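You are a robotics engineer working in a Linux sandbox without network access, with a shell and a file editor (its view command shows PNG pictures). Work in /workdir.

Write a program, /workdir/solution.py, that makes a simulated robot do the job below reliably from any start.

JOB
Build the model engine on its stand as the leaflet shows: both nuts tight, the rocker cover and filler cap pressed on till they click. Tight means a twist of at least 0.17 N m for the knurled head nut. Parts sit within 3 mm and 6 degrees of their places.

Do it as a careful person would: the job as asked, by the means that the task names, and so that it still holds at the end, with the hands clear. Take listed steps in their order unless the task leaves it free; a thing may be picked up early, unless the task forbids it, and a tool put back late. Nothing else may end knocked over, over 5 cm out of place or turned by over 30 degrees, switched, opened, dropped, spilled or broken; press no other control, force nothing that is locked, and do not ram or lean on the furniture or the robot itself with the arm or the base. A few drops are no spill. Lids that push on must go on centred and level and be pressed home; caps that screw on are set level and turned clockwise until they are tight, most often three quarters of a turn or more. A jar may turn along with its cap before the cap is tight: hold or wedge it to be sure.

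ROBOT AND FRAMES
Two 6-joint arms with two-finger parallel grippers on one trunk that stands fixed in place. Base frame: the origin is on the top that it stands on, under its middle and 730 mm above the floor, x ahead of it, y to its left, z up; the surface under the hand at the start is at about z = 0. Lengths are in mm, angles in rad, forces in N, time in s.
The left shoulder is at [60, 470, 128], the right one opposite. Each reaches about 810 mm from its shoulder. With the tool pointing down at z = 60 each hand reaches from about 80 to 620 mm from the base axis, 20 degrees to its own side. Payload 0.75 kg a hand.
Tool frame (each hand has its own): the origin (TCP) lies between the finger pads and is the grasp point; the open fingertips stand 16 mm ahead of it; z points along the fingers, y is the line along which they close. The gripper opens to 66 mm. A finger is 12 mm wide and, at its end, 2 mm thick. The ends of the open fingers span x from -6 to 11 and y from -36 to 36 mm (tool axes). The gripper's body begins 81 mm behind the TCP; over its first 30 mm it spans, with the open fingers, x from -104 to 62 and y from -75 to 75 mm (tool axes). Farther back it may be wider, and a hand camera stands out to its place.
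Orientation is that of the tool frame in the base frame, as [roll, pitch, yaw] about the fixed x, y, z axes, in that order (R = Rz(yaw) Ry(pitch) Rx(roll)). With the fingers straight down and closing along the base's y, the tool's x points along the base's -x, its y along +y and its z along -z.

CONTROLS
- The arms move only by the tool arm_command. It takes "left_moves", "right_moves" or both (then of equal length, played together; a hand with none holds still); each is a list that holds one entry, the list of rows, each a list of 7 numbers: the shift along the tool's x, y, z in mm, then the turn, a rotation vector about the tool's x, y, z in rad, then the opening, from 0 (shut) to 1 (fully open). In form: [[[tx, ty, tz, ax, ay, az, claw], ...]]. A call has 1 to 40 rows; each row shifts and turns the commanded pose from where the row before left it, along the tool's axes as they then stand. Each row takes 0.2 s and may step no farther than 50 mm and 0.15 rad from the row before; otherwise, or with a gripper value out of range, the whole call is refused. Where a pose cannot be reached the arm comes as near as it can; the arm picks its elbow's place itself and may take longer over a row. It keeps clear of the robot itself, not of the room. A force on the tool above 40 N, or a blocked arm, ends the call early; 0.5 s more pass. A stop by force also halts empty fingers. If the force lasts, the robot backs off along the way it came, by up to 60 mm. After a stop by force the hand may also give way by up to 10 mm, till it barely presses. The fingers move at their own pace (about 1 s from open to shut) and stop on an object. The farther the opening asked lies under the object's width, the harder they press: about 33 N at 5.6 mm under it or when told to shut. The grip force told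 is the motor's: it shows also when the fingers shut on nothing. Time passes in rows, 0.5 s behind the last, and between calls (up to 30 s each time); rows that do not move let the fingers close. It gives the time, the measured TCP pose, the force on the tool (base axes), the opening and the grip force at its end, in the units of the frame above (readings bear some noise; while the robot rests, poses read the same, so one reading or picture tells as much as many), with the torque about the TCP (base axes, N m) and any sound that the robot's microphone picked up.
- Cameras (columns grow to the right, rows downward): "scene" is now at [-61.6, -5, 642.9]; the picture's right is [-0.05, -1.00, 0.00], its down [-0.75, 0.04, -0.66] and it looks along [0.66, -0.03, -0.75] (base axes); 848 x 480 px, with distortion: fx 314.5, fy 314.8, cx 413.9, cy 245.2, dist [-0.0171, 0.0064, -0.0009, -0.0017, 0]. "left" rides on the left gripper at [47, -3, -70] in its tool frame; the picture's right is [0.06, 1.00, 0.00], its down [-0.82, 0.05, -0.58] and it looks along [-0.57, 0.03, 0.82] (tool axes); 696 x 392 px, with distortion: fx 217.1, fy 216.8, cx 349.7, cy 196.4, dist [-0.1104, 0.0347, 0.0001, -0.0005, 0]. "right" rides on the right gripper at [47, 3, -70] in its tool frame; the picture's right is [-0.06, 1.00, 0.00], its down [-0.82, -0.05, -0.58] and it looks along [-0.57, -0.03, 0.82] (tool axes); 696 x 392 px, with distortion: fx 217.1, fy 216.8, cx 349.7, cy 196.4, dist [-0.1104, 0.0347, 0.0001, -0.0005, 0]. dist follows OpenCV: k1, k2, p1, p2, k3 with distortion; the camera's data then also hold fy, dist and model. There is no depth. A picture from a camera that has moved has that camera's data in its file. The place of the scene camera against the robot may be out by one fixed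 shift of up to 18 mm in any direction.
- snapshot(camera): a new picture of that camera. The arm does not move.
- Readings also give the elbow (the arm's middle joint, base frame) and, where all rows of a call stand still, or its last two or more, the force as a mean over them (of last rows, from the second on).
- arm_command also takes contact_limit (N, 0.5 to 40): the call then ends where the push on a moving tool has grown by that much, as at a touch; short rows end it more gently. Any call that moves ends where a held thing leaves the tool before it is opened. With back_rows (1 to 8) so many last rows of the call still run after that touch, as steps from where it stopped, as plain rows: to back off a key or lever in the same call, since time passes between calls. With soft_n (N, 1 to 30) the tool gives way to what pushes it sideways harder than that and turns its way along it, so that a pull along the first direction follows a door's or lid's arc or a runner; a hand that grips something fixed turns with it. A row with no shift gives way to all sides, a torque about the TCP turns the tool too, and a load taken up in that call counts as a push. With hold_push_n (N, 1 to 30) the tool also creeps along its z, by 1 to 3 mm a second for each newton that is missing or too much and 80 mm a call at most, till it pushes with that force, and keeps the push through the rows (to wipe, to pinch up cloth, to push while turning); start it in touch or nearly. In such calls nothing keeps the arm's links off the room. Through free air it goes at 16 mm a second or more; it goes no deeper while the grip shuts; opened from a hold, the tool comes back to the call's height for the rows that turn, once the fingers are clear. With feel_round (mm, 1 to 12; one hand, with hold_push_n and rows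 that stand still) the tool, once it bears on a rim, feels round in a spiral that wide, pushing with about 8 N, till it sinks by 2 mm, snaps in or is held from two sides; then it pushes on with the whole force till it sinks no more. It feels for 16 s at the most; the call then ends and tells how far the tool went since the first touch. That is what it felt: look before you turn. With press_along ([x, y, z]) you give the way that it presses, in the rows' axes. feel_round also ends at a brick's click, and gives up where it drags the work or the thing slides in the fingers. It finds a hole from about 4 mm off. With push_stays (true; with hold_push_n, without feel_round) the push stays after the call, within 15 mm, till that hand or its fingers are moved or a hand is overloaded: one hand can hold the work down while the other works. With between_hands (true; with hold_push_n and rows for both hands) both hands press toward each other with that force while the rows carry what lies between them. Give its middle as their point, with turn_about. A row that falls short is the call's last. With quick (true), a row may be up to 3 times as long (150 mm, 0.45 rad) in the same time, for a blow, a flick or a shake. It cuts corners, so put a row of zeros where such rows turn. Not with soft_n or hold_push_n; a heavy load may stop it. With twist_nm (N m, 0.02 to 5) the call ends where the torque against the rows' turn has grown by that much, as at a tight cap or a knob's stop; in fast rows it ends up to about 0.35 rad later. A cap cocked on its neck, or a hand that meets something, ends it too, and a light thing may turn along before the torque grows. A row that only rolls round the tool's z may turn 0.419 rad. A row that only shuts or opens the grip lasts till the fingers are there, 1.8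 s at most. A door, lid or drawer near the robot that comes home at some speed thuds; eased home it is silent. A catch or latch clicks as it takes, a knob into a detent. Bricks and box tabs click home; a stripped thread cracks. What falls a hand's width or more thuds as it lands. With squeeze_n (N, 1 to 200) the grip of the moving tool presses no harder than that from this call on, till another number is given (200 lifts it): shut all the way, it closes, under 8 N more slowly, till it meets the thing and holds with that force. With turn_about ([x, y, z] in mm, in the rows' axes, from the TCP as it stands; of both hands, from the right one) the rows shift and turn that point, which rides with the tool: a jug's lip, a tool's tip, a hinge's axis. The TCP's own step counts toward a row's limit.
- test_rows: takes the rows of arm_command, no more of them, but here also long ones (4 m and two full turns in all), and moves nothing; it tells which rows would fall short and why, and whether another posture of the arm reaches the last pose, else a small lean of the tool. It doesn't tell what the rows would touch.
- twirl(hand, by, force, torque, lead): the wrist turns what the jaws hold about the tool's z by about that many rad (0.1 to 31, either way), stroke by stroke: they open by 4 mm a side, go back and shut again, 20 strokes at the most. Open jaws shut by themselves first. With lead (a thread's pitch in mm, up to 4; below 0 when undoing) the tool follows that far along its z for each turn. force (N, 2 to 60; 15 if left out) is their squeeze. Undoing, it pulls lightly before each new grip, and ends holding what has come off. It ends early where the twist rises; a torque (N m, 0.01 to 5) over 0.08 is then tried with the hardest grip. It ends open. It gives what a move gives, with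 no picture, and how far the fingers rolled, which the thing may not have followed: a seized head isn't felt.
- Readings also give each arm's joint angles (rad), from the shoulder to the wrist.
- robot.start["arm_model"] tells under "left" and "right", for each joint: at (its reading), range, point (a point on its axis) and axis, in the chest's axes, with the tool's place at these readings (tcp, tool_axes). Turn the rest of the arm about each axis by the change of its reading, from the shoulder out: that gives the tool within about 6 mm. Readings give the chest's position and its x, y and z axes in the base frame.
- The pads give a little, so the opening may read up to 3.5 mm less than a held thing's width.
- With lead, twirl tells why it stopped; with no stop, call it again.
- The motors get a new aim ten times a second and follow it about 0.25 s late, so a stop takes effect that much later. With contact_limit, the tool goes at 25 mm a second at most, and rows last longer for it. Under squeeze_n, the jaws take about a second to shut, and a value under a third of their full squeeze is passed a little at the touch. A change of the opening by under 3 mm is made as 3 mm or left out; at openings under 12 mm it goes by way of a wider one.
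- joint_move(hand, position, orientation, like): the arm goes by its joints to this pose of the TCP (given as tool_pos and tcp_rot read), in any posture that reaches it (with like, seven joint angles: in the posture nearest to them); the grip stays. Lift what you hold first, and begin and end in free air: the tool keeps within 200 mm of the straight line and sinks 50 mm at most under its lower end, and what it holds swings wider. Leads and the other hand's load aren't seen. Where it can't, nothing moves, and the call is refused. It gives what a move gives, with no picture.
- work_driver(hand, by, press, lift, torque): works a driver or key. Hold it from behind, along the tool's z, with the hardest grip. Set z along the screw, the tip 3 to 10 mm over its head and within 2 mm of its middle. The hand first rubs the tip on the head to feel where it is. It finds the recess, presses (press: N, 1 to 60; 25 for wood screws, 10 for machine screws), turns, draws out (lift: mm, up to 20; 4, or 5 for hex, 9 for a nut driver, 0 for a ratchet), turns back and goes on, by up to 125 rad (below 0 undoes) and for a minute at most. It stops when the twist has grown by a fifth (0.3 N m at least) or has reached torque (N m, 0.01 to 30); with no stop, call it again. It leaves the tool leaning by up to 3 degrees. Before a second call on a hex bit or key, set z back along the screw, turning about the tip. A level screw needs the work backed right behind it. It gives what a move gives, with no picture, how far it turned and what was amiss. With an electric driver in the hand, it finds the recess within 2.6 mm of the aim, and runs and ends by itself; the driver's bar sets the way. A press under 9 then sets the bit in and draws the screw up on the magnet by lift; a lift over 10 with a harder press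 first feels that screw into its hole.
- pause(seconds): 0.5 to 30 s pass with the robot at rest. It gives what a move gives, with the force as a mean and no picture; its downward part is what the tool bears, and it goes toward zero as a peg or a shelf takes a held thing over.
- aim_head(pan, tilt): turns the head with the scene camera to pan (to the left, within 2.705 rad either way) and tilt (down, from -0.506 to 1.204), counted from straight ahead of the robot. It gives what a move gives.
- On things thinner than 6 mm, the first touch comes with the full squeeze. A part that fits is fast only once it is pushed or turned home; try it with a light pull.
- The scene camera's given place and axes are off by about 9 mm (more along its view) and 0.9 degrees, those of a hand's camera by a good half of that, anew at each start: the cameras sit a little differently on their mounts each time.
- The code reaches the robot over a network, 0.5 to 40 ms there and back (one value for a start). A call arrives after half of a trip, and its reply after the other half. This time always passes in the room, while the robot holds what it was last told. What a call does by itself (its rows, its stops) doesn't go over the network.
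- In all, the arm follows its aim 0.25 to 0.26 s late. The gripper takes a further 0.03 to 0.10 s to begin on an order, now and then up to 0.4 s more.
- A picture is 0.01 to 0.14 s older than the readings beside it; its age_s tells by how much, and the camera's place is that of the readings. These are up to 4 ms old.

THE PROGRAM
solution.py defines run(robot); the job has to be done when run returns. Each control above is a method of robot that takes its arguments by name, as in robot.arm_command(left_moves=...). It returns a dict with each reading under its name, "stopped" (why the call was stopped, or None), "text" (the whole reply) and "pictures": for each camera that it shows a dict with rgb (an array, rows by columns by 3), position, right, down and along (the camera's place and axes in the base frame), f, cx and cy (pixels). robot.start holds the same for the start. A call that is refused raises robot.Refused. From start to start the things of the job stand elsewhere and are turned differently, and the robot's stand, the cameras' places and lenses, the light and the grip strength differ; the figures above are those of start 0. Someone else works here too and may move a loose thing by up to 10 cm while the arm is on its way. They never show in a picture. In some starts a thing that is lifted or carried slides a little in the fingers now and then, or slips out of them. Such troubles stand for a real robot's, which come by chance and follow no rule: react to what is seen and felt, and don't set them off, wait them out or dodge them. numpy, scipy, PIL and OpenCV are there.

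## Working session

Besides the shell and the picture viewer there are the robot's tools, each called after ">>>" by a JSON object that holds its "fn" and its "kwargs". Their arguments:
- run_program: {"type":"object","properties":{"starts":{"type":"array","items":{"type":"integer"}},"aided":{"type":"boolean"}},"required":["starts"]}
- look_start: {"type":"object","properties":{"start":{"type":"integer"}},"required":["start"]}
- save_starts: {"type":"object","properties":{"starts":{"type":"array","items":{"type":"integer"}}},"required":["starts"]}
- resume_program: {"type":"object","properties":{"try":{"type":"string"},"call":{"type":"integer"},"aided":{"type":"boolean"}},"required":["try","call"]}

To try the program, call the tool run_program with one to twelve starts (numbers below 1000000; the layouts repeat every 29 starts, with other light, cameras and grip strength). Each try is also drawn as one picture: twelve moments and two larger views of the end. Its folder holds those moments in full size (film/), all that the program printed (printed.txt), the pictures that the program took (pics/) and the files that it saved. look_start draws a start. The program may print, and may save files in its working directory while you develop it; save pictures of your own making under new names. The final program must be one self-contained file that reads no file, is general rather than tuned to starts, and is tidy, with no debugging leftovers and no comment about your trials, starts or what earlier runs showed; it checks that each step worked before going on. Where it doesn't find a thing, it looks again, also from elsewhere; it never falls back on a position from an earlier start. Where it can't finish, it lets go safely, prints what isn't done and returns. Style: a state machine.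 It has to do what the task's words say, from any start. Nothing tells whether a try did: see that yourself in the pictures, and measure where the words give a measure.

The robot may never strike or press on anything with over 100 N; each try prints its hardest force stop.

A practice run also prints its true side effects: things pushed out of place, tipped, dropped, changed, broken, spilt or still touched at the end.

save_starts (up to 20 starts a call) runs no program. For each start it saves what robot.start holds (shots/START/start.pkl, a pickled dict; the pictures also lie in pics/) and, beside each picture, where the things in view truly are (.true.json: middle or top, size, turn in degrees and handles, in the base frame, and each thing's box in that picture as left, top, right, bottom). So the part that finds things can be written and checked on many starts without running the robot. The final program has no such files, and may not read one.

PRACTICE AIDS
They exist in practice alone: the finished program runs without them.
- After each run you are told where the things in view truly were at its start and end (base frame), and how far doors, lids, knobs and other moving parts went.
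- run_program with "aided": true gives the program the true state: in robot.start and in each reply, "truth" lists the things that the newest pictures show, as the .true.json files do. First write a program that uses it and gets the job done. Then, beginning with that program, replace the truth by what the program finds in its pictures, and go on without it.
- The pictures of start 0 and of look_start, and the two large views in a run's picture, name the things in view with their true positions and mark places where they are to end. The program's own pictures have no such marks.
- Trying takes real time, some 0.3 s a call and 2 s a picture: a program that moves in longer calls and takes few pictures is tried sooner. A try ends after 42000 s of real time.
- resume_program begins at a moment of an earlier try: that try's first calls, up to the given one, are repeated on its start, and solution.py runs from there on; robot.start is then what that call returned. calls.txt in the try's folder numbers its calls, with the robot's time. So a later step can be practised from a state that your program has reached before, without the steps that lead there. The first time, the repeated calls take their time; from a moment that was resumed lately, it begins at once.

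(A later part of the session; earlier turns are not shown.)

```bash
cd /workdir && cat src/i_finding.py src/k_scout.py
```

```text
from h_world import *
# ----------------------------------------------------------------------------
# Finding the board and the parts without knowing where they are
# ----------------------------------------------------------------------------

BOARD_GRID = lattice(np.arange(-150, 151, 10), np.arange(-370, 371, 10), [BOARD_TOP])
CELL = 2.0
CELLS = lattice(np.arange(-280, 261, CELL), np.arange(-490, 491, CELL), [14]).reshape(-1, 491, 3)
LEVEL, LYING, LOOSE = spread((20, 20, 0.4), (0.2, 0.2, 8)), spread((1.5, 20, 20), (12, 2, 0.1)), spread((20, 20, 3), 8)


def find_board(view):
    """The board is the grey rectangle that has the green table all round it."""
    picture, board = view.picture, view.world.board
    into = inverse(view.camera.world)
    xs, ys = np.arange(60, 680, 4), np.arange(-600, 560, 4)
    colour = sample(picture.rgb, picture.project(apply(into, lattice(xs, ys, [BOARD_TOP]))).reshape(len(xs), -1, 2))
    green = colour @ np.float32([-0.5, 1, -0.5]) / (colour.sum(2) + 20)
    green = np.clip(green, *np.percentile(green, (25, 75)))
    best = []
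    for turn in np.arange(-12, 13) * DEG:
        cells = apply(spin(-turn), lattice(np.arange(-220, 221, 4), np.arange(-420, 421, 4), [0]))
        outside = (np.abs(cells[:, :2]) - BOARD_HALF).max(1).reshape(111, -1)
        pattern = np.sign(outside) * (np.abs(outside) < 22)
        pattern -= np.abs(pattern) * pattern.sum() / np.abs(pattern).sum()
        _, score, _, (j, i) = cv2.minMaxLoc(cv2.matchTemplate(green.astype('f4'), pattern.astype('f4'), cv2.TM_CCORR))
        best.append((score, turn, xs[i] + 220, ys[j] + 420))
    _, turn, x, y = max(best)
    board.put(GROUND, pose((x, y, 0)) @ spin(turn), spread((14, 14, 0.1), (0.01, 0.01, 1.5)))
    board.found = view.track(board)
    return board.found


def find_leaflet(view):
    """The leaflet stands somewhere behind the board."""
    leaflet = view.world.leaflet

    def put_at(aside):
        leaflet.put(view.world.board, pose((178, aside, 0)), spread((14, 22, 1), (0.1, 1, 2)))
        return view.match(leaflet).share

    put_at(max(range(-200, 201, 50), key=put_at))
    view.track(leaflet)


def enter(view, part, seen, sigma):
    """Puts a part into the belief at the pose where a picture shows it."""
    belief = view.world.belief
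    part.put(GROUND, seen, sigma)
    part.mounted = False
    relative, slope = part.seen_from(view.camera)
    fit = view.fits[part] = Fit(view.picture, part.shape, relative, slope @ belief.cover @ slope.T, relative,
                                view.others(part), (4, 3, 2, 1.5))
    part.found = bool(fit.share > 0.3)
    if part.found:
        belief.update(slope, fit.weight, fit.pull)
    return part.found


@dataclass
class Sighting:
    merit: float
    kind: Kind
    world: np.ndarray
    sigma: np.ndarray
    odds: float
    span: float = 0.0   # how many pixels of edge it explains

    @property
    def middle(self):
        return apply(self.world, self.kind.height / 2 * Z)

    def rests_like(self, other):
        return self.kind is other.kind and self.world[:3, 2] @ other.world[:3, 2] >= 0.85


class Finder:
    """Explains the sharp edges in a picture that belong to nothing known as missing parts."""

    def __init__(self, view):
        self.view, self.world, self.picture, self.eye = view, view.world, view.picture, view.camera.world
        world, picture, board = self.world, self.picture, self.world.board.world
        self.into, self.others = inverse(self.eye), view.others(None)
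        grid = apply(self.into @ board, BOARD_GRID)
        grid = grid[picture.shows(grid)]
        if len(grid) > 300:
            world.whites[view.camera] = np.median(sample(picture.rgb, picture.project(grid)[None])[0], 0) + 1
        self.white = world.whites.get(view.camera, np.full(3, 100.0))
        self.scale = picture.focal[0] / (1.15 * self.eye[2, 3])
        self.known = picture.blocked.copy()
        pieces = [apply(board, corners) for corners in FIXTURES.pieces()] + ROBOT.pieces()
        pieces += [apply(board, lattice((x - 3, x + 3), (y - 3, y + 3), (0, BOARD_TOP)))
                   for x, y in BOARD_HALF * lattice((-1, 1), (-1, 1))]
        for corners in pieces:
            picture.paint(self.known, apply(self.into, corners), round(2.4 + 2 * self.scale))
        for part in world.present():
            self.explain(part)
        self.cells = apply(board, CELLS)
        seen = apply(self.into, self.cells)
        behind = inverse(world.leaflet.world)
        self.pixels = picture.project(seen)
        self.shown = picture.shows(seen) & (length(seen) < 1.7 * self.eye[2, 3] + 20)
        self.shown[self.shown] = ~LEAFLET.shape.hides(apply(behind, self.cells[self.shown]),
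                                                      apply(behind, self.eye[:3, 3]), 2 + 3 / self.scale)

    def explain(self, part):
        for corners in part.shape.pieces():
            self.picture.paint(self.known, apply(self.into @ part.world, corners), round(2.4 + 3 * self.scale))

    def bare(self):
        """The cells of the table that this picture shows."""
        return self.shown & (sample(self.known, self.pixels, cv2.INTER_NEAREST) == 0)

    def spots(self, size):
        """Places round which unexplained edges run in all directions, the clearest first."""
        gx, gy = self.picture.slope(1)
        xx, xy, yy = ((a * b).sum(2) for a, b in ((gx, gx), (gx, gy), (gy, gy)))
        sharp = np.sqrt(xx + yy) + 1e-6
        weight = np.clip(sharp - max(0.15, 3 * np.median(sharp)), 0, 1) / sharp ** 2 * (self.known == 0)
        xx, xy, yy = (cv2.GaussianBlur(sample(weight * t, self.pixels) * self.bare(), (0, 0), 0.45 * size / CELL)
                      for t in (xx, xy, yy))
        odd, spots = (xx + yy - np.hypot(xx - yy, 2 * xy)) * np.sqrt(self.scale), []
        peaks = odd * (odd == cv2.dilate(odd, np.ones((7, 7))))
        while len(spots) < 40 and peaks.max() > 0.06:
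            column, row = cv2.minMaxLoc(peaks)[3]
            spots.append((float(peaks.max()), self.cells[row, column]))
            cv2.circle(peaks, (column, row), round(size / CELL), 0, -1)
        return spots

    def on_level(self, pixel, height):
        """Where the ray through a pixel meets a level plane."""
        ray = self.eye[:3, :3] @ self.picture.rays(pixel)[0]
        return self.eye[:3, 3] + ray * (height - self.eye[2, 3]) / min(ray[2], -0.01)

    def attitudes(self, kind, place):
        """The ways in which a part may rest near a place: axes, how firmly they are known, and how likely."""
        headings = [0] if kind.ways == ROUND else np.arange(0, 360 / kind.ways, 7.5) * DEG
        ways = [(rot(heading * Z), LEVEL, 1.0) for heading in headings]
        out, beyond = self.world.edge_near(place)
        if kind.ways == ROUND:
            for heading in np.arange(0, 360, 20) * DEG:
                toppled = np.cos(heading) > 0.7 and beyond > 0
                ways += [(rot((bearing(out) + heading) * Z) @ rot(90 * DEG * Y), LYING, 0.98 if toppled else 0.88)]
            ways += [(rot(np.pi * Y), LEVEL, 0.9)]
        if abs(beyond) < kind.size + 8 and kind.height < 20 and kind.name != 'gasket':
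            tilts = (12, 26, 40, 54) if kind.ways == ROUND else (8, 18)
            ways += [(rot(tilt * DEG * cross(Z, out)) @ rot((bearing(out) + heading) * Z), LOOSE, 0.93)
                     for tilt in tilts for heading in headings]
        return ways

    def rested(self, kind, axes, pixel):
        """The pose with these axes that rests on the board or the table, with its middle at a pixel."""
        bulk = (kind.shape.corners - kind.height / 2 * Z) @ axes.T
        height, slanted = BOARD_TOP / 2 - bulk[:, 2].min(), 0.03 < abs(axes[2, 2]) < 0.998
        for _ in range(2):
            under = self.world.floor_at(self.on_level(pixel, height) + bulk * (1 if slanted else 0.5))
            height = (under - bulk[:, 2]).max() + {'gasket': RISERS, 'stand': FEET}.get(kind.name, 0)
        return pose(self.on_level(pixel, height), axes) @ pose(-kind.height / 2 * Z)

    def tint_match(self, kind, relative):
        """How well the colours at a pose are those of a kind, from 0 to 1."""
        paints = kind.shape_at(self.eye @ relative).paints
        points = apply(relative, paints[:, :3])
        shown = ((unit(points) * (paints[:, 3:6] @ relative[:3, :3].T)).sum(1) < -0.25) & self.picture.shows(points)
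        if not shown.any():
            return 0.7
        colour = sample(self.picture.rgb, self.picture.project(points[shown])[None])[0] / self.white + 0.01
        chroma, tint = colour / colour.sum(1)[:, None] - 1 / 3, paints[shown, 6:]
        alike = np.exp(-(length(unit(chroma) - unit(tint)) / 0.5) ** 2)
        alike *= np.clip(length(chroma) / (0.35 * length(tint) + 1e-9), 0, 1)
        alike = np.where(tint.any(1), alike, np.exp(-(length(chroma) / 0.08) ** 2))
        return np.maximum(alike, 0.7 * ((colour * self.white).min(1) > 200)).mean()

    def rib_match(self, kind, ribs, relative):
        """Tells the ends of a lying part apart: 1 where the shade changes more at its ribs than at the other end."""
        if ribs is None:
            return 1.0
        facing = 6.5 * apply(spin(bearing(inverse(relative)[:3, 3])), ring(18)[np.arange(-2, 3)])
        low, high = (sample(self.picture.rgb, self.picture.project(apply(relative, facing + zs[:, None, None] * Z)))
                     for zs in np.r_[ribs, kind.height - ribs] + [[-0.8], [0.8]])
        here, there = np.abs(high - low).reshape(2, -1).mean(1) + 2
        return min(1.0, here / (1.6 * there))

    def judge(self, guess, turning=10):
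        """Draws a guessed sighting onto the picture, turning it by about so many degrees at most, and rates it."""
        kind, start = guess.kind, self.into @ guess.world
        shape = kind.shape_at(guess.world)
        doubt = np.diag(np.minimum(np.hypot(guess.sigma, spread(2, 0.7)), spread(5, turning)) ** 2)
        fit = Fit(self.picture, shape, start, doubt, start, self.others, (4, 3, 3, 2, 1.5))
        if not fit.share:
            return replace(guess, merit=0.0, span=0.0)
        whole = fit.count / fit.outline.facing
        looks = self.tint_match(kind, fit.relative) * self.rib_match(kind, shape.ribs, fit.relative)
        turn = rotvec(start[:3, :3].T @ fit.relative[:3, :3]) * (guess.sigma[3:] > 3 * DEG)
        middle = self.picture.project(apply(fit.relative, kind.height / 2 * Z))
        gaps = np.minimum(length(np.diff(fit.outline.pixels, axis=0)), 2.5 * fit.outline.scale[1:])
        return replace(guess, merit=fit.share * guess.odds * np.sqrt(looks * whole), span=gaps @ fit.hits[1:],
                       world=self.rested(kind, guess.world[:3, :3] @ rot(turn), middle))

    def sight(self, kinds, place):
        """The best explanations of what shows at a place."""
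        trials, sightings = [], []
        pixel = self.picture.project(apply(self.into, place))
        scale = self.picture.focal[0] / length(place - self.eye[:3, 3])
        for kind in kinds:
            radius = (0.8 * max(kind.size, kind.height / 2) + 8) * scale
            step = max(2.0, 2 * scale, radius / 14)
            shifts = lattice(*[np.arange(-radius, radius + 1, step)] * 2)
            shifts = shifts[length(shifts) <= 1.05 * radius]
            for axes, sigma, odds in self.attitudes(kind, place):
                outline = Outline(self.picture, kind.shape_at(axes), self.into @ self.rested(kind, axes, pixel), ())
                if len(outline.points) >= 30:
                    pick = np.unique(np.linspace(0, len(outline.points) - 1, 50).astype(int))
                    scores = outline.scores(outline.pixels[pick] + shifts[:, None], pick, round(step / 2))
                    guess = self.rested(kind, axes, pixel + shifts[scores.argmax()])
                    tint = 0.2 + 0.8 * np.sqrt(self.tint_match(kind, self.into @ guess))
                    trials.append(Sighting(scores.max() * odds * tint, kind, guess, sigma, odds))
        trials = best_first(trials)
        for kind in kinds:
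            sightings += [self.judge(trial) for trial in [trial for trial in trials if trial.kind is kind][:6]
                          if trial.merit > max(0.6 * trials[0].merit, 0.15)]
        return sightings

    def sight_near(self, kinds, place):
        """The best explanations first, sought once more round the best one where that lies off the place."""
        sightings = self.sight(kinds, place)
        if sightings and length(((middle := ranked(sightings)[0].middle) - place)[:2]) > 7:
            sightings += self.sight(kinds, middle)
        return ranked(sightings)


def best_first(sightings):
    return sorted(sightings, key=lambda sighting: -sighting.merit)


def ranked(sightings):
    """The best first, where those that explain less of the picture than others count for less."""
    most = max([sighting.span for sighting in sightings], default=0) + 1e-6
    return best_first(replace(sighting, merit=sighting.merit * np.sqrt(sighting.span / most)) for sighting in sightings)


def distinct(sightings):
    """Leaves out those that say the same as an earlier one."""
    return [sighting for i, sighting in enumerate(sightings) if not any(
        sighting.rests_like(other) and length(sighting.middle - other.middle) < 2 for other in sightings[:i])]
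from j_plan import *
# ----------------------------------------------------------------------------
# Looking about: the survey, the arms' calibration, and the search for parts
# ----------------------------------------------------------------------------


@dataclass(eq=False)
class Lead:
    """Something unexplained, and from where it was seen."""
    strength: float
    place: np.ndarray
    eye: np.ndarray

    def as_top_of(self, kind):
        """Where a tall part's middle is, if its top was all that showed."""
        ray = self.eye - self.place
        return self.place + ray / ray[2] * (BOARD_TOP + kind.height - self.place[2]) - kind.height / 2 * Z


class Scout:
    def __init__(self, world):
        self.world, self.leads, self.blanks, self.doubtful = world, [], [], {}
        self.unseen = np.ones(CELLS.shape[:2], np.float32)

    def missing(self, large=False):
        parts = [part for part in [self.world.stand] + self.world.parts if not part.found]
        return list(dict.fromkeys(part.kind for part in parts if not large or part.kind.ways != ROUND))

    def sought(self):
        return list(dict.fromkeys(self.missing() + [part.kind for part in self.doubtful]))

    def vacancy(self, sighting):
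        """The part that a sighting may be: a missing one, or else one that was seen far less clearly."""
        parts = [part for part in [self.world.stand] + self.world.parts if not part.found]
        parts += [part for part in sorted(self.doubtful, key=self.doubtful.get)
                  if self.doubtful[part] < sighting.merit - 0.1]
        return next((part for part in parts if part.kind is sighting.kind), None)

    def adopt(self, view, sighting):
        world, part, sigma = self.world, self.vacancy(sighting), sighting.sigma
        self.doubtful.pop(part, None)
        overlooked = length(sighting.middle - part.middle) < 5 and sighting.world[:3, 2] @ part.world[:3, 2] > 0.85
        part.need = max(part.need - 0.07, 0.26) if overlooked else Part.need
        if np.ptp(world.floor_at(apply(sighting.world, 1.2 * part.kind.shape.corners))):
            sigma = np.hypot(sigma, spread(3 if part.kind.ways == ROUND else 1.5, (1.2, 1.2, 0)))
        if enter(view, part, sighting.world, sigma):
            if sighting.merit < 0.5:
                self.doubtful[part] = sighting.merit
            into = inverse(part.world)
            self.leads = [lead for lead in self.leads if not part.kind.shape.hides(
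                apply(into, [lead.place + 15 * unit(lead.place - lead.eye)]), apply(into, lead.eye), 6)[0]]
        return part

    def survey(self, pan):
        """Finds the board, the leaflet and the large parts with the scene camera."""
        world = self.world
        world.robot.aim_head(pan=pan, tilt=1.0)
        data = world.robot.snapshot(camera='scene')['pictures']['scene']
        world.scene.put(GROUND, camera_pose(data), spread((11, 10, 13), 0.85))
        view = View(world, world.scene, data)
        if not (view.track(world.board) if world.board.found else find_board(view)):
            return
        find_leaflet(view)
        for part in world.present():
            if part.kind.ways != ROUND:
                view.track(part)
        self.find_large(view)

    def find_large(self, view):
        for kind in sorted(self.missing(True), key=lambda kind: -kind.size):
            finder, sightings = Finder(view), []
            for _, place in finder.spots(np.clip(0.7 * kind.size, 28, 50))[:14]:
                sightings += finder.sight([kind], place)
                if any(sighting.merit > 0.75 for sighting in sightings):
                    break
            best = max(sightings, key=lambda sighting: sighting.merit, default=None)
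            if best and best.merit > 0.42:
                self.adopt(view, best)

    def calibrate(self, arm):
        """Learns an arm's errors by looking at known parts in several postures; tells in how many it saw them."""
        world, shoulder, seen = self.world, arm.linkage.shoulder, 0
        near = min((part for part in world.present() if part.name in ('stand', 'block', 'head')),
                   key=lambda part: length(part.middle - shoulder))
        for part, turn, lean, height in ((near, -70, 0, 150), (near, 60, 0, 135), (world.stand, 100, 25, 190),
                                         (world.stand, 0, 20, 190), (world.stand, -100, 25, 190)):
            out = unit((part.middle - shoulder) * (1, 1, 0))
            axes = rot(bearing(out) * Z) @ rot(-lean * DEG * Y) @ rot(turn * DEG * Z) @ DOWN
            place = part.middle * (1, 1, 0) + height * (Z - 0.7 * np.tan(lean * DEG) * out)
            fly(world, arm, lifted(arm, pose(place, axes)))
            seen += any(fit.good for fit in world.look(arm, (part, SHIFTED)).fits.values())
            if not turn:
                world.check_mount(arm, world.robot.snapshot(camera=arm.side)['pictures'][arm.side])
        return seen

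    def note(self, finder):
        """Keeps what a picture leaves unexplained, and what it shows to be bare."""
        self.unseen *= 1 - finder.bare() * (0.6 if finder.view.camera is self.world.scene else 0.9)
        for strength, place in finder.spots(20):
            if all(length(place - old) > 18 for old in self.blanks + [lead.place for lead in self.leads]):
                self.leads.append(Lead(strength, place, finder.eye[:3, 3]))

    def notice_absent(self, view):
        """Takes a loose part as missing where a picture should show it well and does not."""
        absent = [part for part, fit in view.fits.items() if part in self.world.present() and not part.mounted
                  and fit.count > 100 and fit.share < 0.2]
        for part in absent:
            part.found = False
        return bool(absent)

    def overview(self):
        park(self.world)
        view = self.world.look(None, (self.world.board, None))
        self.notice_absent(view)
        self.find_large(view)
        self.note(Finder(view))

    def search(self, most):
        """Inspects so many places at most, till no part is missing, and all clear leads while one is in doubt."""
        self.leads, self.blanks, self.doubtful, overviews = [], [], {}, 0
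        self.unseen[:] = 1
        for _ in range(most + 1 + most // 5):
            if not self.missing() and not (self.doubtful and self.clear_leads()):
                break
            if len(self.blanks) >= 5 * overviews:
                self.overview()
                overviews += 1
            else:
                self.inspect(self.next_lead())

    def clear_leads(self):
        return [lead for lead in self.leads if lead.strength > 0.2]

    def next_lead(self):
        """The clear lead nearest to where a part was lost; failing that, the place that has been seen least."""
        world = self.world
        lost = next((part.middle for part in world.parts if not part.found and part.local[:3, 3].any()), 3000 * Y)
        if clear := self.clear_leads():
            return min(clear, key=lambda lead: length((lead.place - lost)[:2]) - 300 * min(lead.strength, 0.35))
        cells = apply(world.board.world, CELLS)
        beyond = np.maximum((np.abs(CELLS[..., :2]) - BOARD_HALF).max(2), 0)
        chance = self.unseen * (Relief(world).clearance(cells) > 8) * np.exp(-(beyond / 70) ** 2)
        chance *= 1 + 4 * np.exp(-(length((cells - lost)[..., :2]) / 100) ** 2)
        chance = cv2.GaussianBlur(chance, (0, 0), 12 / CELL)
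        faint = max(self.leads, key=lambda lead: lead.strength, default=None)
        if faint and faint.strength > 0.25 * chance.max():
            return faint
        place = cells[np.unravel_index(chance.argmax(), chance.shape)]
        return Lead(0, place, place + Z)

    def inspect(self, lead):
        """Looks at a place, from several sides where in doubt, and adopts the missing part that is there."""
        world, place, finders, guesses, best = self.world, lead.place, [], [], None
        self.leads = [other for other in self.leads if length(other.place - place) > 10]
        self.unseen[length(apply(world.board.world, CELLS) - place) < 20] *= 0.3
        crowded = any(length(other.place - place) < 90 for other in self.clear_leads())
        tallest = max(kind.height for kind in self.sought())
        for least, margin in ((0.55, 0.12), (0.36, 0.06), (0.31, 0)):
            lowest = 55 if best and best.kind.height < 40 and not crowded else max(85, tallest + 25)
            view = visit(world, place, (world.board, None), lowest=lowest, unlike=[old.eye[:3, 3] for old in finders])
            if not view:
                break
            if self.notice_absent(view):
                self.leads.append(lead)
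                return self.overview()
            finder = Finder(view)
            finders.append(finder)
            spots = [spot for _, spot in finder.spots(20) if length(spot - place) < 35]
            spot = next((spot for spot in spots if length(spot - place) < 25), spots[0] if spots else place)
            guesses += distinct(finder.sight_near(self.sought(), spot))[:5]
            for kind in self.sought():
                if kind.height > 40 and all(guess.merit < 0.45 for guess in guesses):
                    guesses += [guess for guess in finder.sight([kind], lead.as_top_of(kind)) if guess.merit > 0.36]
            guesses = ranked([agreed(finders, guess) for guess in guesses]) if finders[1:] else best_first(guesses)
            if not guesses or (guesses[0].merit < 0.3 and not spots):
                break
            best = guesses[0]
            rivals = [guess.merit for guess in guesses
                      if length(guess.middle - best.middle) < 15 and not guess.rests_like(best)]
            print('   sight', [(g.kind.name, round(tilt_of(g.world) / DEG), round(float(g.merit), 2)) for g in guesses[:4]])  # DEBUG
            if best.merit >= max(least, max(rivals, default=0) + margin) and (best.sigma is LEVEL or finders[1:]):
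                if self.vacancy(best) and self.adopt(view, best).found:
                    return self.note(Finder(view))
            if best.merit > 0.36:
                place = np.r_[best.middle[:2], place[2]]
        self.blanks.append(lead.place)
        for finder in finders[:1]:
            self.note(finder)


def agreed(finders, guess):
    """A sighting as several pictures rate it together."""
    verdicts = [finder.judge(guess, 3) for finder in finders]
    return replace(verdicts[-1], merit=np.mean([verdict.merit for verdict in verdicts]),
                   span=sum(verdict.span for verdict in verdicts))
```

```bash
cd /workdir && cat src/f_picture.py src/b_shape.py; ls runs/064_start459 runs/064_start459/pics | head -30; ls dev
```

```text
from e_belief import *
# ----------------------------------------------------------------------------
# Pictures, and fitting a shape to one
# ----------------------------------------------------------------------------


def sample(image, pixels, how=cv2.INTER_LINEAR):
    return cv2.remap(image, np.asarray(pixels, np.float32), None, how, borderMode=cv2.BORDER_REPLICATE)


def contrast(change, inks):
    """How strongly a change of colour goes the way of each ink."""
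    return np.where(inks == ANY, 0.8 * np.sqrt(np.einsum('...c,...c', change, change)),
                    1.7 * np.einsum('...c,...c', change, INKS[inks].astype(np.float32)))


class Picture:
    def __init__(self, data):
        self.rgb = cv2.GaussianBlur(np.asarray(data['rgb'], np.float32), (0, 0), 0.6)
        self.focal = np.array([data['f'], data.get('fy', data['f'])])
        self.middle = np.array([data['cx'], data['cy']])
        self.dist = np.array(data.get('dist', np.zeros(5)), float)
        self.size = np.array(self.rgb.shape[1::-1])
        self.blocked = np.zeros(self.rgb.shape[:2], np.uint8)
        self.slopes = {}

    def project(self, points):
        x, y = (np.clip(points[..., i] / np.maximum(points[..., 2], 1e-3), -4, 4) for i in (0, 1))
        k1, k2, p1, p2, k3 = self.dist
        r = x * x + y * y
        radial = 1 + r * (k1 + r * (k2 + r * k3))
        return np.stack([x * radial + 2 * p1 * x * y + p2 * (r + 2 * x * x),
                         y * radial + 2 * p2 * x * y + p1 * (r + 2 * y * y)], -1) * self.focal + self.middle

    def rays(self, pixels):
        flat = (np.reshape(pixels, (-1, 1, 2)) - self.middle) / self.focal
        flat = cv2.undistortPointsIter(flat, np.eye(3), self.dist, None, None, (cv2.TERM_CRITERIA_COUNT, 30, 0))
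        return np.c_[flat[:, 0], np.ones(len(flat))]

    def shows(self, points):
        """Which points of the camera's frame are in the picture and not behind the robot."""
        pixels = self.project(points)
        inside = (points[..., 2] > 10) & (pixels > 4).all(-1) & (pixels < self.size - 5).all(-1)
        column, row = pixels[inside].round().astype(int).T
        inside[inside] = self.blocked[row, column] == 0
        return inside

    def paint(self, mask, corners, grow=0):
        """Marks where a convex piece shows."""
        corners = corners[corners[:, 2] > 1]
        if len(corners) > 2:
            hull = cv2.convexHull((8 * np.clip(self.project(corners), -3000, 3000)).round().astype(np.int32))
            cv2.fillConvexPoly(mask, hull, 1, shift=3)
            if grow:
                cv2.polylines(mask, [hull], True, 1, 2 * grow, shift=3)

    def slope(self, blur):
        if blur not in self.slopes:
            soft = cv2.GaussianBlur(np.sqrt(self.rgb), (0, 0), blur)
            self.slopes[blur] = [cv2.Sobel(soft, -1, 1 - i, i, scale=np.hypot(blur, 1) / 8) for i in (0, 1)]
        return self.slopes[blur]

    def edge_offsets(self, pixels, normals, inks, reach):
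        """How far along each normal the likeliest edge lies, and how clear it is (0 to 1)."""
        steps = np.arange(-2 * np.ceil(reach + 1), 2 * np.ceil(reach + 1) + 1) / 2
        track = pixels[:, None] + normals[:, None] * steps[:, None]
        aside = normals[:, None, ::-1] * (1, -1)
        colour = sum(sample(self.rgb, track + k * aside, cv2.INTER_CUBIC) for k in (-1, 0, 1)) / 3
        fall = np.maximum(contrast(colour[:, :-2] - colour[:, 2:], inks[:, None]), 0)
        before, at, after = fall[:, :-2], fall[:, 1:-1], fall[:, 2:]
        merit = np.sqrt(at) * np.exp(-0.5 * (steps[2:-2] / reach) ** 2) * ((at > before) & (at >= after))
        best = np.arange(len(pixels)), merit.argmax(1)
        between = (before - after)[best] / np.minimum((before - 2 * at + after)[best], -1e-6) / 4
        clear = np.clip((at[best] - 3) / (3 + 0.07 * colour.mean((1, 2))), 0, 1) * (merit[best] > 0)
        return steps[2:-2][best[1]] + np.clip(between, -0.5, 0.5), clear


class Outline:
    """A shape's visible edge points in a picture, and how they move with a twist of the shape."""

    def __init__(self, picture, shape, relative, others):
        eye = inverse(relative)[:3, 3]
        points, shown = shape.edges(eye)
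        shown[shown] = ~shape.hides(points[shown] + unit(eye - points[shown]), eye, -0.7)
        self.facing = shown.sum()
        shown &= picture.shows(apply(relative, points))
        for other, placed, grow in others:
            into = inverse(placed)
            shown[shown] = ~other.hides(apply(into @ relative, points[shown] + 2 * unit(eye - points[shown])),
                                        into[:3, 3], grow)
        self.picture, self.points, self.rows = picture, points[shown], shape.rows[shown]
        self.inks = self.rows[:, 13].astype(int)
        self.place(relative)

    def place(self, relative):
        seen = apply(relative, self.points)
        self.pixels = self.picture.project(seen)
        shift = (self.picture.project(seen + 0.01 * relative[:3, :3].T[:, None]) - self.pixels).transpose(1, 2, 0) * 100
        self.motion = np.concatenate([shift, cross(self.points[:, None], shift)], 2)
        self.normals = unit(np.einsum('nij,nj->ni', shift, self.rows[:, 3:6]))[:, ::-1] * (-1, 1)
        self.scale = self.picture.focal[0] / length(seen)

    def scores(self, pixels, pick, blur):
        """How well the picked points lie on edges of their kind, for many sets of pixels."""
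        gx, gy = (sample(g, pixels) for g in self.picture.slope(blur))
        nx, ny = self.normals[pick].astype(np.float32).T[..., None]
        askew = gx * ny - gy * nx
        along = contrast(-gx * nx - gy * ny, self.inks[pick]) - 0.7 * np.sqrt(np.einsum('...c,...c', askew, askew))
        return np.clip(along / 0.8, 0, 1).mean(1)


def widened(doubt):
    return 1.5 * doubt + np.diag(spread(0.6, 0.4) ** 2)


class Fit:
    """A shape drawn onto the edges of a picture from a first guess, and held back by a prior."""

    FEWEST = 14
    good = False

    def __init__(self, picture, shape, prior, doubt, guess, others, reaches):
        self.relative, self.share, self.count, self.surprise = guess, 0.0, 0, 0.0
        stiffness = np.linalg.inv(widened(doubt))
        for turn, reach in enumerate(reaches):
            if turn % 2 == 0:
                self.outline = outline = Outline(picture, shape, self.relative, others)
                self.count = len(outline.points)
                if self.count < self.FEWEST:
                    return
                edge = np.unique(outline.rows[:, 14], return_inverse=True)[1]
                noise = 0.3 ** 2 + np.bincount(edge)[edge] / 3 * (0.2 ** 2 + (0.1 * outline.scale) ** 2)
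            outline.place(self.relative)
            offsets, clear = picture.edge_offsets(outline.pixels, outline.normals, outline.inks, reach)
            slope = np.einsum('ni,nij->nj', outline.normals, outline.motion)
            drift, step = twist_of(inverse(prior) @ self.relative), np.zeros(6)
            for tolerance in reach * np.array([1.0, 0.6, 0.5]):
                trust = clear / (1 + ((offsets - slope @ step) / tolerance) ** 2) ** 2 / noise
                self.weight, pull = slope.T @ (slope * trust[:, None]), slope.T @ (trust * offsets)
                step = np.linalg.solve(self.weight + stiffness, pull - stiffness @ drift)
            self.relative = self.relative @ nudge(step)
        self.shift = twist_of(inverse(prior) @ self.relative)
        self.pull = (self.weight + stiffness) @ self.shift
        self.hits = clear * np.exp(-0.5 * ((offsets - slope @ step) / (0.55 + 0.1 * outline.scale)) ** 2)
        self.share = self.hits.mean()
        self.allow_for_flaws()
        change = np.linalg.solve(np.eye(6) + self.weight @ doubt, self.pull)
        self.surprise = np.sqrt(max(change @ doubt @ change, 0))

    def allow_for_flaws(self):
        """No shape is exact, so its pose is trusted only so far, and less where few of its edges agree."""
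        middle = self.outline.points.mean(0)
        size = np.sqrt(((self.outline.points - middle) ** 2).sum(1).mean())
        slip = (0.05 + 0.1 / self.outline.scale.mean()) / max(self.share, 0.1)
        view = inverse(self.relative)[:3, 3] - middle
        root = adjoint(pose(middle)) @ np.c_[np.diag([1, 1, 1] + [2 / size] * 3), np.r_[0.7 * view / size, NIL]] * slip
        damping = np.linalg.inv(np.eye(6) + self.weight @ root @ root.T)
        self.weight, self.pull = damping @ self.weight, damping @ self.pull


def best_fit(picture, shape, prior, doubt, others):
    """Tries a grid of poses over all that the prior allows, and refines the best few."""
    outline = Outline(picture, shape, prior, others)
    count = len(outline.points)
    if count < Fit.FEWEST:
        return Fit(picture, shape, prior, doubt, prior, others, (1.5,))
    sizes, axes = np.linalg.eigh(widened(doubt))
    root = axes * np.sqrt(np.maximum(sizes, 0))
    _, sway, modes = np.linalg.svd(outline.motion.reshape(-1, 6) @ root / np.sqrt(count), full_matrices=False)
    if sway[0] < 1.3:
        return Fit(picture, shape, prior, doubt, prior, others, (3, 2, 1.5))
    step = 1.5
    while np.prod(2 * np.round(2.7 * sway / step) + 1) > 6000:
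        step *= 1.15
    levels = [np.arange(-n, n + 1) * step for n in np.round(2.7 * sway / step)]
    grid = lattice(*levels)
    grid = grid[length(grid / (sway + 1e-9)) < 3.4]
    twists = grid / (sway + 1e-9) @ modes @ root.T
    pick = np.unique(np.linspace(0, count - 1, 110).astype(int))
    moved = outline.points[pick] @ Rotation.from_rotvec(twists[:, 3:]).as_matrix().transpose(0, 2, 1)
    scores = outline.scores(picture.project(apply(prior, moved + twists[:, None, :3])), pick, max(1, round(step / 2.5)))
    scores -= 0.003 * length(grid / (sway + 1e-9)) ** 2
    fits, top = [], scores.max()
    while not fits or (len(fits) < 3 and scores.max() > max(0.75 * top, 0)):
        best = scores.argmax()
        fits.append(Fit(picture, shape, prior, doubt, prior @ nudge(twists[best]), others,
                        (step + 2, step + 1, 3, 2, 1.5)))
        scores[length(grid - grid[best]) < 2.1 * step] = -1
    return max(fits, key=lambda fit: fit.share * min(1, fit.count / (0.7 * count)) - 0.003 * fit.surprise ** 2)
from a_geometry import *
# ----------------------------------------------------------------------------
# Shapes: the edges by which a part is found in a picture, and its bulk
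# ----------------------------------------------------------------------------

LIGHT, DARK, RED, YELLOW, BLUE, NOT_GREEN, ANY = range(7)
INKS = np.array([[.33, .33, .33], [-.33, -.33, -.33], [1, -1, 0], [.5, .5, -1], [-1, 0, 1], [.7, -.9, .7],
                 [.33, .33, .33]])
GREY, SCARLET, COPPER, BROWN, BRASS, NAVY = np.array(
    [[0, 0, 0], [24, -12, -12], [17, -3, -14], [8, -2, -6], [14, 7, -21], [-16, -3, 19]]) / 100


class Shape:
    """Edge points run anticlockwise round a face, which has more of their ink than what lies outside.

    A point counts where its face is turned to the camera and its back face is not.
    An edge with a radius is the outline of a rod or a rounded corner about that line.
    """

    def __init__(self):
        self.rows, self.paints = np.zeros((0, 15)), np.zeros((0, 9))
        self.boxes, self.drums, self.ribs = [], [], None

    def points(self, places, tangents, ink, face=NIL, back=NIL, radius=0.0):
        rows = np.zeros((len(places), 15))
        rows[:, 0:3], rows[:, 3:6], rows[:, 6:9], rows[:, 9:12] = places, tangents, face, back
        rows[:, 12:] = radius, ink, len(self.rows)
        self.rows = np.vstack([self.rows, rows])

    def line(self, a, b, count, ink, **how):
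        a, b = np.array(a, float), np.array(b, float)
        self.points(a + np.outer(np.linspace(0, 1, count + 2)[1:-1], b - a), unit(b - a), ink, **how)

    def circle(self, x, y, z, r, count, ink, which='top', radius=0.0):
        """A level circle: on a 'top' or 'under' face, the outline of a 'far' rim or a 'foot', a 'band' round it,
        or the band at its upper 'end' while the top is turned away."""
        out, sign = ring(count), 1 if which in ('top', 'far') else -1
        places, tangents = (x, y, z - sign * radius) + out * (r - radius), cross(Z, out)
        if which in ('top', 'under'):
            self.points(places, sign * tangents, ink, sign * Z)
        elif which in ('band', 'end'):
            self.points(places, tangents, ink, out, Z * (which == 'end'))
        else:
            self.points(places, sign * tangents, ink, sign * Z, out, radius)
            self.points(places, -sign * tangents, ink, out, sign * Z, radius)

    def patch(self, places, normals, tint):
        """Points of its surface that have a tint."""
        self.paints = np.vstack([self.paints, np.hstack(np.broadcast_arrays(places, normals, tint))])

    def sleeve(self, heights, r, tint):
        for z in heights:
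            self.patch(z * Z + r * ring(12), ring(12), tint)

    def rod(self, x, y, z0, z1, r, count, ink):
        self.line((x, y, z0), (x, y, z1), count, ink, radius=r)
        self.line((x, y, z1), (x, y, z0), count, ink, radius=r)

    def rectangle(self, x0, x1, y0, y1, z, counts, ink, which='top', radius=0.0):
        """A level rectangle, of the same three kinds as a circle."""
        z += radius if which == 'foot' else -radius
        x0, x1, y0, y1 = x0 + radius, x1 - radius, y0 + radius, y1 - radius
        corners = [(x0, y0, z), (x1, y0, z), (x1, y1, z), (x0, y1, z)]
        for i, out in enumerate((-Y, X, Y, -X)):
            a, b = corners[i], corners[(i + 1) % 4]
            if which == 'foot':
                self.line(a, b, counts[i % 2], ink, face=out, radius=radius)
            else:
                self.line(a, b, counts[i % 2], ink, face=Z, back=out if which == 'far' else NIL, radius=radius)

    def uprights(self, x0, x1, y0, y1, z0, z1, count, ink, radius=0.0):
        """The upright edges of a box, where they are its outline."""
        x0, x1, y0, y1 = x0 + radius, x1 - radius, y0 + radius, y1 - radius
        sides = (-X, -Y, X, Y, -X)
        for i, (x, y) in enumerate([(x0, y0), (x1, y0), (x1, y1), (x0, y1)]):
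            self.line((x, y, z0), (x, y, z1), count, ink, face=sides[i], back=sides[i + 1], radius=radius)
            self.line((x, y, z1), (x, y, z0), count, ink, face=sides[i + 1], back=sides[i], radius=radius)

    def box(self, x0, x1, y0, y1, z0, z1):
        self.boxes.append(np.array([[x0, y0, z0], [x1, y1, z1]], float))

    def drum(self, x, y, r, z0, z1):
        self.drums.append((x, y, r, z0, z1))

    def pieces(self):
        """The corners of each convex piece of its bulk."""
        return ([lattice(*box.T) for box in self.boxes]
                + [np.vstack([(x, y, z) + r * ring(16) for z in (z0, z1)]) for x, y, r, z0, z1 in self.drums])

    @cached_property
    def corners(self):
        return np.vstack(self.pieces())

    def filling(self, spacing):
        """Points throughout its bulk."""
        points = [lattice(*(np.linspace(a, b, int((b - a) / spacing) + 2) for a, b in box.T)) for box in self.boxes]
        for corners in self.pieces()[len(self.boxes):]:
            middle = corners.mean(0)
            points += [corners, middle + (corners - middle) * (0.5, 0.5, 1), middle + (corners - middle) * (1, 1, 0.3)]
        return np.vstack(points)

    def edges(self, eye):
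        """The edge points as seen from the eye, and which of them are turned to it."""
        places, tangents, radius = self.rows[:, 0:3], self.rows[:, 3:6], self.rows[:, 12:13]
        view = eye - places
        across = view - tangents * (view * tangents).sum(1)[:, None]
        sine = np.minimum(radius / length(across)[:, None], 1)
        out = unit(cross(tangents, across)) * np.sqrt(1 - sine ** 2) + unit(across) * sine
        face, back = ((unit(view) * self.rows[:, i:i + 3]).sum(1) for i in (6, 9))
        shown = ((face > 0.05) | ~self.rows[:, 6:9].any(1)) & (back <= 0.05) & (length(across) > 0.2 * length(view))
        return places + radius * out, shown

    def hides(self, points, eye, grow):
        """Which points lie behind or in this shape's bulk, grown by a margin."""
        ray = eye - points
        ray[np.abs(ray) < 1e-9] = 1e-9
        hidden = np.zeros(len(points), bool)
        for low, high in self.boxes:
            t0, t1 = (low - grow - points) / ray, (high + grow - points) / ray
            hidden |= np.maximum(np.minimum(t0, t1).max(1), 0) < np.minimum(np.maximum(t0, t1).min(1), 1)
        for x, y, r, z0, z1 in self.drums:
            off = points[:, :2] - (x, y)
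            a, b = (ray[:, :2] ** 2).sum(1), (off * ray[:, :2]).sum(1)
            root = np.sqrt(np.maximum(b * b - a * ((off * off).sum(1) - (r + grow) ** 2), 0))
            t0, t1 = (z0 - grow - points[:, 2]) / ray[:, 2], (z1 + grow - points[:, 2]) / ray[:, 2]
            enter = np.maximum(np.maximum((-b - root) / a, np.minimum(t0, t1)), 0)
            hidden |= enter < np.minimum(np.minimum((root - b) / a, np.maximum(t0, t1)), 1)
        return hidden
runs/064_start459:
calls.txt
ck
film
film.png
log.txt
pics
printed.txt
rec.pkl
solution.py

runs/064_start459/pics:
000_left.json
000_left.png
000_right.json
000_right.png
000_scene.json
000_scene.png
004_scene.json
004_scene.png
007_left.json
007_left.png
009_left.json
009_left.png
012_left.json
012_left.png
014_left.json
014_left.png
015_left.json
015_left.png
Cs0.pkl
__pycache__
brief.sh
build.py
bumps.py
calib.py
calls.py
cmd.py
col.py
drift.py
drops.sh
falls.py
fell.py
g_fing.py
g_leaf.py
g_parts.py
g_round.py
g_stand.py
g_stand2.py
geo.py
harness.py
joints.py
kin.py
lg.sh
lib.py
mech.py
mont.py
ov.py
plot.py
poses.py
runs.py
sinks.py
slides.py
stand.pkl
stub.sh
sub.py
t2.sh
t_211.py
t_bias.py
t_board.py
t_drift.py
t_edge.py
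t_est.py
t_held.py
t_insp.py
t_lean.py
t_lie.py
t_lie2.py
t_mask.py
t_plan.py
t_reach.py
t_rect.py
t_scale.py
t_show.py
t_small.py
t_survey.py
t_trim.py
t_z.py
tab.py
taus.py
x_boom.py
x_break.py
x_col.py
x_drop.py
x_fall.py
x_flat.py
x_head.py
x_jit.py
x_job.py
x_nut.py
x_prof.py
x_right.py
x_test.py
x_topple.py
x_wig.py
```

```bash
cd /workdir && cat dev/harness.py dev/stub.sh dev/mont.py dev/t_insp.py; ls runs/064_start459/pics | grep -E "^(86|87|88|89)"; ls runs/064_start459/ck | tail -30; df -h /workdir | tail -1
```

```text
import sys,pickle,time,os,traceback,glob
import numpy as np
sys.path.append('/workdir/src')
import h_world as hw
np.set_printoptions(suppress=True,linewidth=220,precision=1)
class Rec:
    def __init__(s,robot,n=0):
        s._r=robot;s.Refused=robot.Refused;s.n=n;s.calls=[];s.views=[];s.truth=robot.start.get('truth') or [];s.start={k:v for k,v in robot.start.items() if k!='truth'};s.clock=robot.start.get('clock',0);s.t0=time.time()
    def __getattr__(s,name):
        if name.startswith('_'): raise AttributeError(name)
        def f(**k):
            s.n+=1;t0=time.time()
            try: r=dict(getattr(s._r,name)(**k))
            except s.Refused as e: print(f'  [{s.n}] REFUSED',name,e);raise
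            t=r.pop('truth',None)
            if t and name=='snapshot': s.truth=t
            s.clock=r.get('clock',s.clock);s.calls.append((s.n,name,k,{a:b for a,b in r.items() if a!='pictures'},t,time.time()-t0))
            extra={a:b for a,b in r.items() if not a.startswith(('left','right','chest','head','clock','text','pictures','stopped','stops so','taken','every row'))}
            if r.get('stopped') or extra: print(f'  [{s.n}] {name}',r.get('stopped'),extra)
            return r
        return f
    def __reduce__(s): return (current,())
REC=[None]
def current(): return REC[0]
_vi=hw.View.__init__
def vi(self,world,camera,data):
    _vi(self,world,camera,data);r=REC[0]
    if r is not None:
        flush();r.last=(r.n,'scene' if camera is world.scene else [a.side for a in world.arms if a.camera is camera][0],self)
def flush():
    r=REC[0];l=r.__dict__.pop('last',None)
    if l: r.views.append((l[0],l[1],[(p.name,f.outline.pixels.astype('f4'),getattr(f,'hits',None),f.share,f.surprise,f.relative,getattr(f,'good',None)) for p,f in l[2].fits.items() if f.count>=14],l[2].camera.world))
hw.View.__init__=vi
def fits(v): return ' '.join(f'{p.name[-6:]}:{f.count},{f.share:.2f},{f.surprise:.1f}'+('' if getattr(f,'good',1) else '!') for p,f in v.fits.items() if f.count>=14)
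def checkpoint(obj): os.makedirs('ck',exist_ok=True);pickle.dump(obj,open(f'ck/{REC[0].n}.pkl','wb'))
def main(robot,body,resume=None):
    sys.stdout=open('log.txt','w',buffering=1);r=REC[0]=Rec(robot,resume[1] if resume else 0)
    try: body(r,pickle.load(open(f'/workdir/runs/{resume[0]}/ck/{resume[1]}.pkl','rb')) if resume else None)
    except Exception: traceback.print_exc(file=sys.stdout);print('CRASH',file=sys.__stdout__)
    flush();pickle.dump((r.calls,r.views),open('rec.pkl','wb'));print('END',r.n,r.clock,round(time.time()-r.t0),round(time.process_time()))
#!/bin/bash
# stub.sh [RUN CALL] ; env STOP='expr using job,name'
{ echo "import sys; sys.path[:0]=['/workdir/dev']"; echo "import harness,x_job"
[ -n "$STOP" ] && echo "x_job.STOP[0]=lambda job,name: $STOP"
if [ -n "$1" ]; then echo "def run(robot): harness.main(robot,x_job.body,resume=('$1',$2))"; else echo "def run(robot): harness.main(robot,x_job.body)"; fi; } > /workdir/solution.py
# mont.py RUN calls... [-s scale] [-c x0,y0,x1,y1] [-n cols]: montage of a run's pictures -> pics/a.png
import sys,glob,cv2,numpy as np
a=sys.argv[1:];opt={}
for k in('-s','-c','-n'):
    if k in a: i=a.index(k);opt[k]=a[i+1];del a[i:i+2]
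ims=[]
L=[l.split() for l in open(f'/workdir/runs/{a[0]}/calls.txt')];snaps=[int(l[0]) for l in L if l[-1]=='snapshot']
F=sorted((f for f in glob.glob(f'/workdir/runs/{a[0]}/pics/*.png') if '/000_' not in f),key=lambda f:int(f.split('/')[-1].split('_')[0]));F=dict(zip(snaps[::-1],F[::-1]))
for n in a[1:]:
    for f in [F[int(n)]]:
        im=cv2.imread(f)
        if '-c' in opt: x0,y0,x1,y1=map(int,opt['-c'].split(','));im=im[y0:y1,x0:x1]
        else: im=cv2.resize(im,(696,392))
        s=float(opt.get('-s',1));im=cv2.resize(im,None,fx=s,fy=s,interpolation=cv2.INTER_CUBIC if s>1 else cv2.INTER_AREA)
        cv2.putText(im,n+f.split('_')[-1][0],(4,14),0,.5,(0,255,255),1);ims.append(im)
c=int(opt.get('-n',2))
while len(ims)%c: ims.append(ims[0]*0)
cv2.imwrite('/workdir/pics/a.png',np.vstack([np.hstack(ims[i:i+c]) for i in range(0,len(ims),c)]))
# t_insp.py RUN CK x y calls... : replay the judging of an inspection
from t_lie import *
run,ck,x,y,*calls=sys.argv[1:];R,job,F=views(run,int(ck),list(map(int,calls)));place=np.array([float(x),float(y),14]);G=[];S=job.scout
kinds=[k for k in KINDS if k.name=='piston'] if len(S.sought())>3 else S.sought()
for i,f in enumerate(F):
    t0=time.time();spots=[s for _,s in f.spots(20) if length(s-place)<35];spot=next((s for s in spots if length(s-place)<25),spots[0] if spots else place)
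    G+=distinct(f.sight_near(kinds,spot))[:5];G=ranked([agreed(F[:i+1],g) for g in G]) if i else best_first(G)
    print(spot,[(g.kind.name,round(tilt_of(g.world)/DEG),round(bearing(g.world[:3,2])/DEG),g.middle.round(),round(float(g.merit),2)) for g in G[:4]],round(time.time()-t0,1))
860_right.json
860_right.png
862_right.json
862_right.png
864_right.json
864_right.png
866_right.json
866_right.png
868_right.json
868_right.png
870_right.json
870_right.png
876_right.json
876_right.png
879_right.json
879_right.png
892_right.json
892_right.png
894_right.json
894_right.png
896_right.json
896_right.png
899_right.json
899_right.png
695.pkl
709.pkl
718.pkl
727.pkl
736.pkl
743.pkl
750.pkl
760.pkl
768.pkl
77.pkl
776.pkl
785.pkl
800.pkl
802.pkl
813.pkl
833.pkl
835.pkl
846.pkl
857.pkl
858.pkl
863.pkl
871.pkl
882.pkl
89.pkl
893.pkl
935.pkl
937.pkl
946.pkl
956.pkl
967.pkl
/dev/vda        252G   18G   65G  21% /
```

```bash
cd /workdir && python3 dev/mont.py 064_start459 867 869 871 884 886 888 -n 2 && cat dev/t_lie.py dev/x_job.py
```

```text
# t_lie.py RUN CK kindname calls... : re-judge recorded views offline and draw zoomed overlays
from t_plan import *
def views(run,ck,calls):
    R=Run(run);job=load(run,ck);w=job.world;V={v[0]:v for v in R.views};out=[]
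    for n in calls:
        a=[a for a in w.arms if a.side==V[n][1]][0];d=R.pic(n);a.width=[c for c in R.calls if c[0]<n and a.side+'_width' in c[3]][-1][3][a.side+'_width']
        a.stands_at(camera_pose(d)@inverse(a.mount));v=View(w,a.camera,d);v.track(w.board);f=Finder(v);out.append(f)
    return R,job,out
def draw(f,g,z=5,half=30):
    o=Outline(f.picture,g.kind.shape_at(g.world),f.into@g.world,());fit=Fit(f.picture,g.kind.shape_at(g.world),f.into@g.world,np.diag(spread(1.5,1)**2),f.into@g.world,(),(3,2,1.5))
    uv=f.picture.project(apply(f.into,g.middle));a=crop({'rgb':f.picture.rgb.astype('u1')},uv,half,z);a=cv2.normalize(a,None,0,255,cv2.NORM_MINMAX);b=a.copy()
    for p,h in zip((fit.outline.pixels-uv+half)*z,fit.hits): cv2.circle(b,(int(p[0]*16),int(p[1]*16)),18,(0,255,0) if h>.5 else (255,0,255),-1,cv2.LINE_AA,4)
    cv2.putText(b,f'{fit.share:.2f}',(2,14),0,.5,(0,255,255));return a,b
if __name__=='__main__':
    run,ck,name,*calls=sys.argv[1:];R,job,F=views(run,int(ck),list(map(int,calls)));k=[k for k in KINDS if name in k.name][0]
    t=[t for t in R.by[int(calls[0])][4] if name in t['name'] and t['tilt']>45][0];G=[]
    for f in F:
        sp=min((s for _,s in f.spots(20)),key=lambda s:length(s-t['centre']));g=ranked(f.sight([k],sp))[:5];G+=g;print([(round(tilt_of(x.world)/DEG),round(bearing(x.world[:3,2])/DEG),round(float(x.merit),2)) for x in g])
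    G=ranked([agreed(F,g) for g in G]);print('ALL',[(round(tilt_of(x.world)/DEG),round(bearing(x.world[:3,2])/DEG),round(float(x.merit),2)) for x in G[:8]])
    I=[draw(f,f.judge(G[0],3),*((5,30) if k.height<40 else (2.5,60))) for f in F];grid([i[0] for i in I]+[i[1] for i in I],len(I))
from harness import *
from m_job import *
import harness,m_job
from mech import tname,tpose
def truth(p):
    r=REC[0];c=p.middle;ts=[t for t in r.truth if tname(t['name'])==p.name]
    me=f"me {apply(p.world,(-8*(p.name=='stand'),3.5*(p.name=='head'),p.kind.height/2))} z{p.world[2,3]:.1f} y{bearing(p.world[:3,0])/DEG:.1f} T{tilt_of(p.world)/DEG:.1f}"
    if not ts: return me
    t=min(ts,key=lambda t:length(t['centre']-c));return me+f" | true {t['centre']} {t['foot_top_z']} y{t['yaw']} T{t['tilt']}"
_look=World.look
def look(s,arm,*focus):
    v=_look(s,arm,*focus);print(f'  [{REC[0].n}] look {arm.side[0] if arm else "s"}',fits(v));return v
World.look=look
_adopt=Scout.adopt
def adopt(s,v,b):
    p=_adopt(s,v,b);print(f'  ADOPT {p.name} {b.merit:.2f}',p.found,truth(p));return p
Scout.adopt=adopt
_insp=Scout.inspect
def inspect(s,place): print('  inspect',place.place);return _insp(s,place)
Scout.inspect=inspect
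STOP=[None]
def wrapped(name):
    f=getattr(Job,name)
    def g(s):
        r=REC[0];h=s.handling
        if r.calls and r.calls[-1][1] in('snapshot','arm_command','pause','test_rows'): checkpoint((s,name))
        print(f'== [{r.n}] t={r.clock:.0f} real={time.time()-r.t0:.0f} {name.upper()}',s.steps[0][0].name if s.steps else '',truth(h.part) if h else '')
        if name=='pick': m=h.move;print(f'   move {h.part.name} {m.arm.side} cost {m.cost:.1f} mounts {m.mounts} lean {[round(180-tilt_of(e@m.grasp.tool)/DEG) for e in (m.start,m.goal)]} goal {m.goal[:3,3]} T{tilt_of(m.goal)/DEG:.0f}')
        if STOP[0] and STOP[0](s,name): print('STOPPED BY TEST');return None
        return f(s)
    g.__name__=name;setattr(Job,name,g)
for n in 'survey calibrate search choose pick drag set_down insert push screw tighten check recover finish review'.split():
    if hasattr(Job,n): wrapped(n)
def relink(job):
    K={k.name:k for k in KINDS+[STAND,BOARD,LEAFLET]};w=job.world
    for p in w.parts+[w.stand,w.board,w.leaflet]: p.kind=K[p.name]
    for m in w.belief.members:
        if isinstance(getattr(m,'parent',None),Ground): m.parent=GROUND
    al=[(k,s) for k in KINDS for s in k.seats];job.steps=al[len(al)-len(job.steps):]
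    if job.handling: job.handling.kind=job.handling.part.kind
    fresh=Job.__new__(Job)
    for k,v in getattr(Job,'DEV_DEFAULTS',{}).items(): job.__dict__.setdefault(k,v)
def body(robot,obj):
    job,name=obj or (Job(robot),'survey')
    if obj: relink(job)
    job.run(getattr(job,name))
    print('LEFT',[k.name for k,_ in job.steps],job.trouble,file=sys.__stdout__)
```

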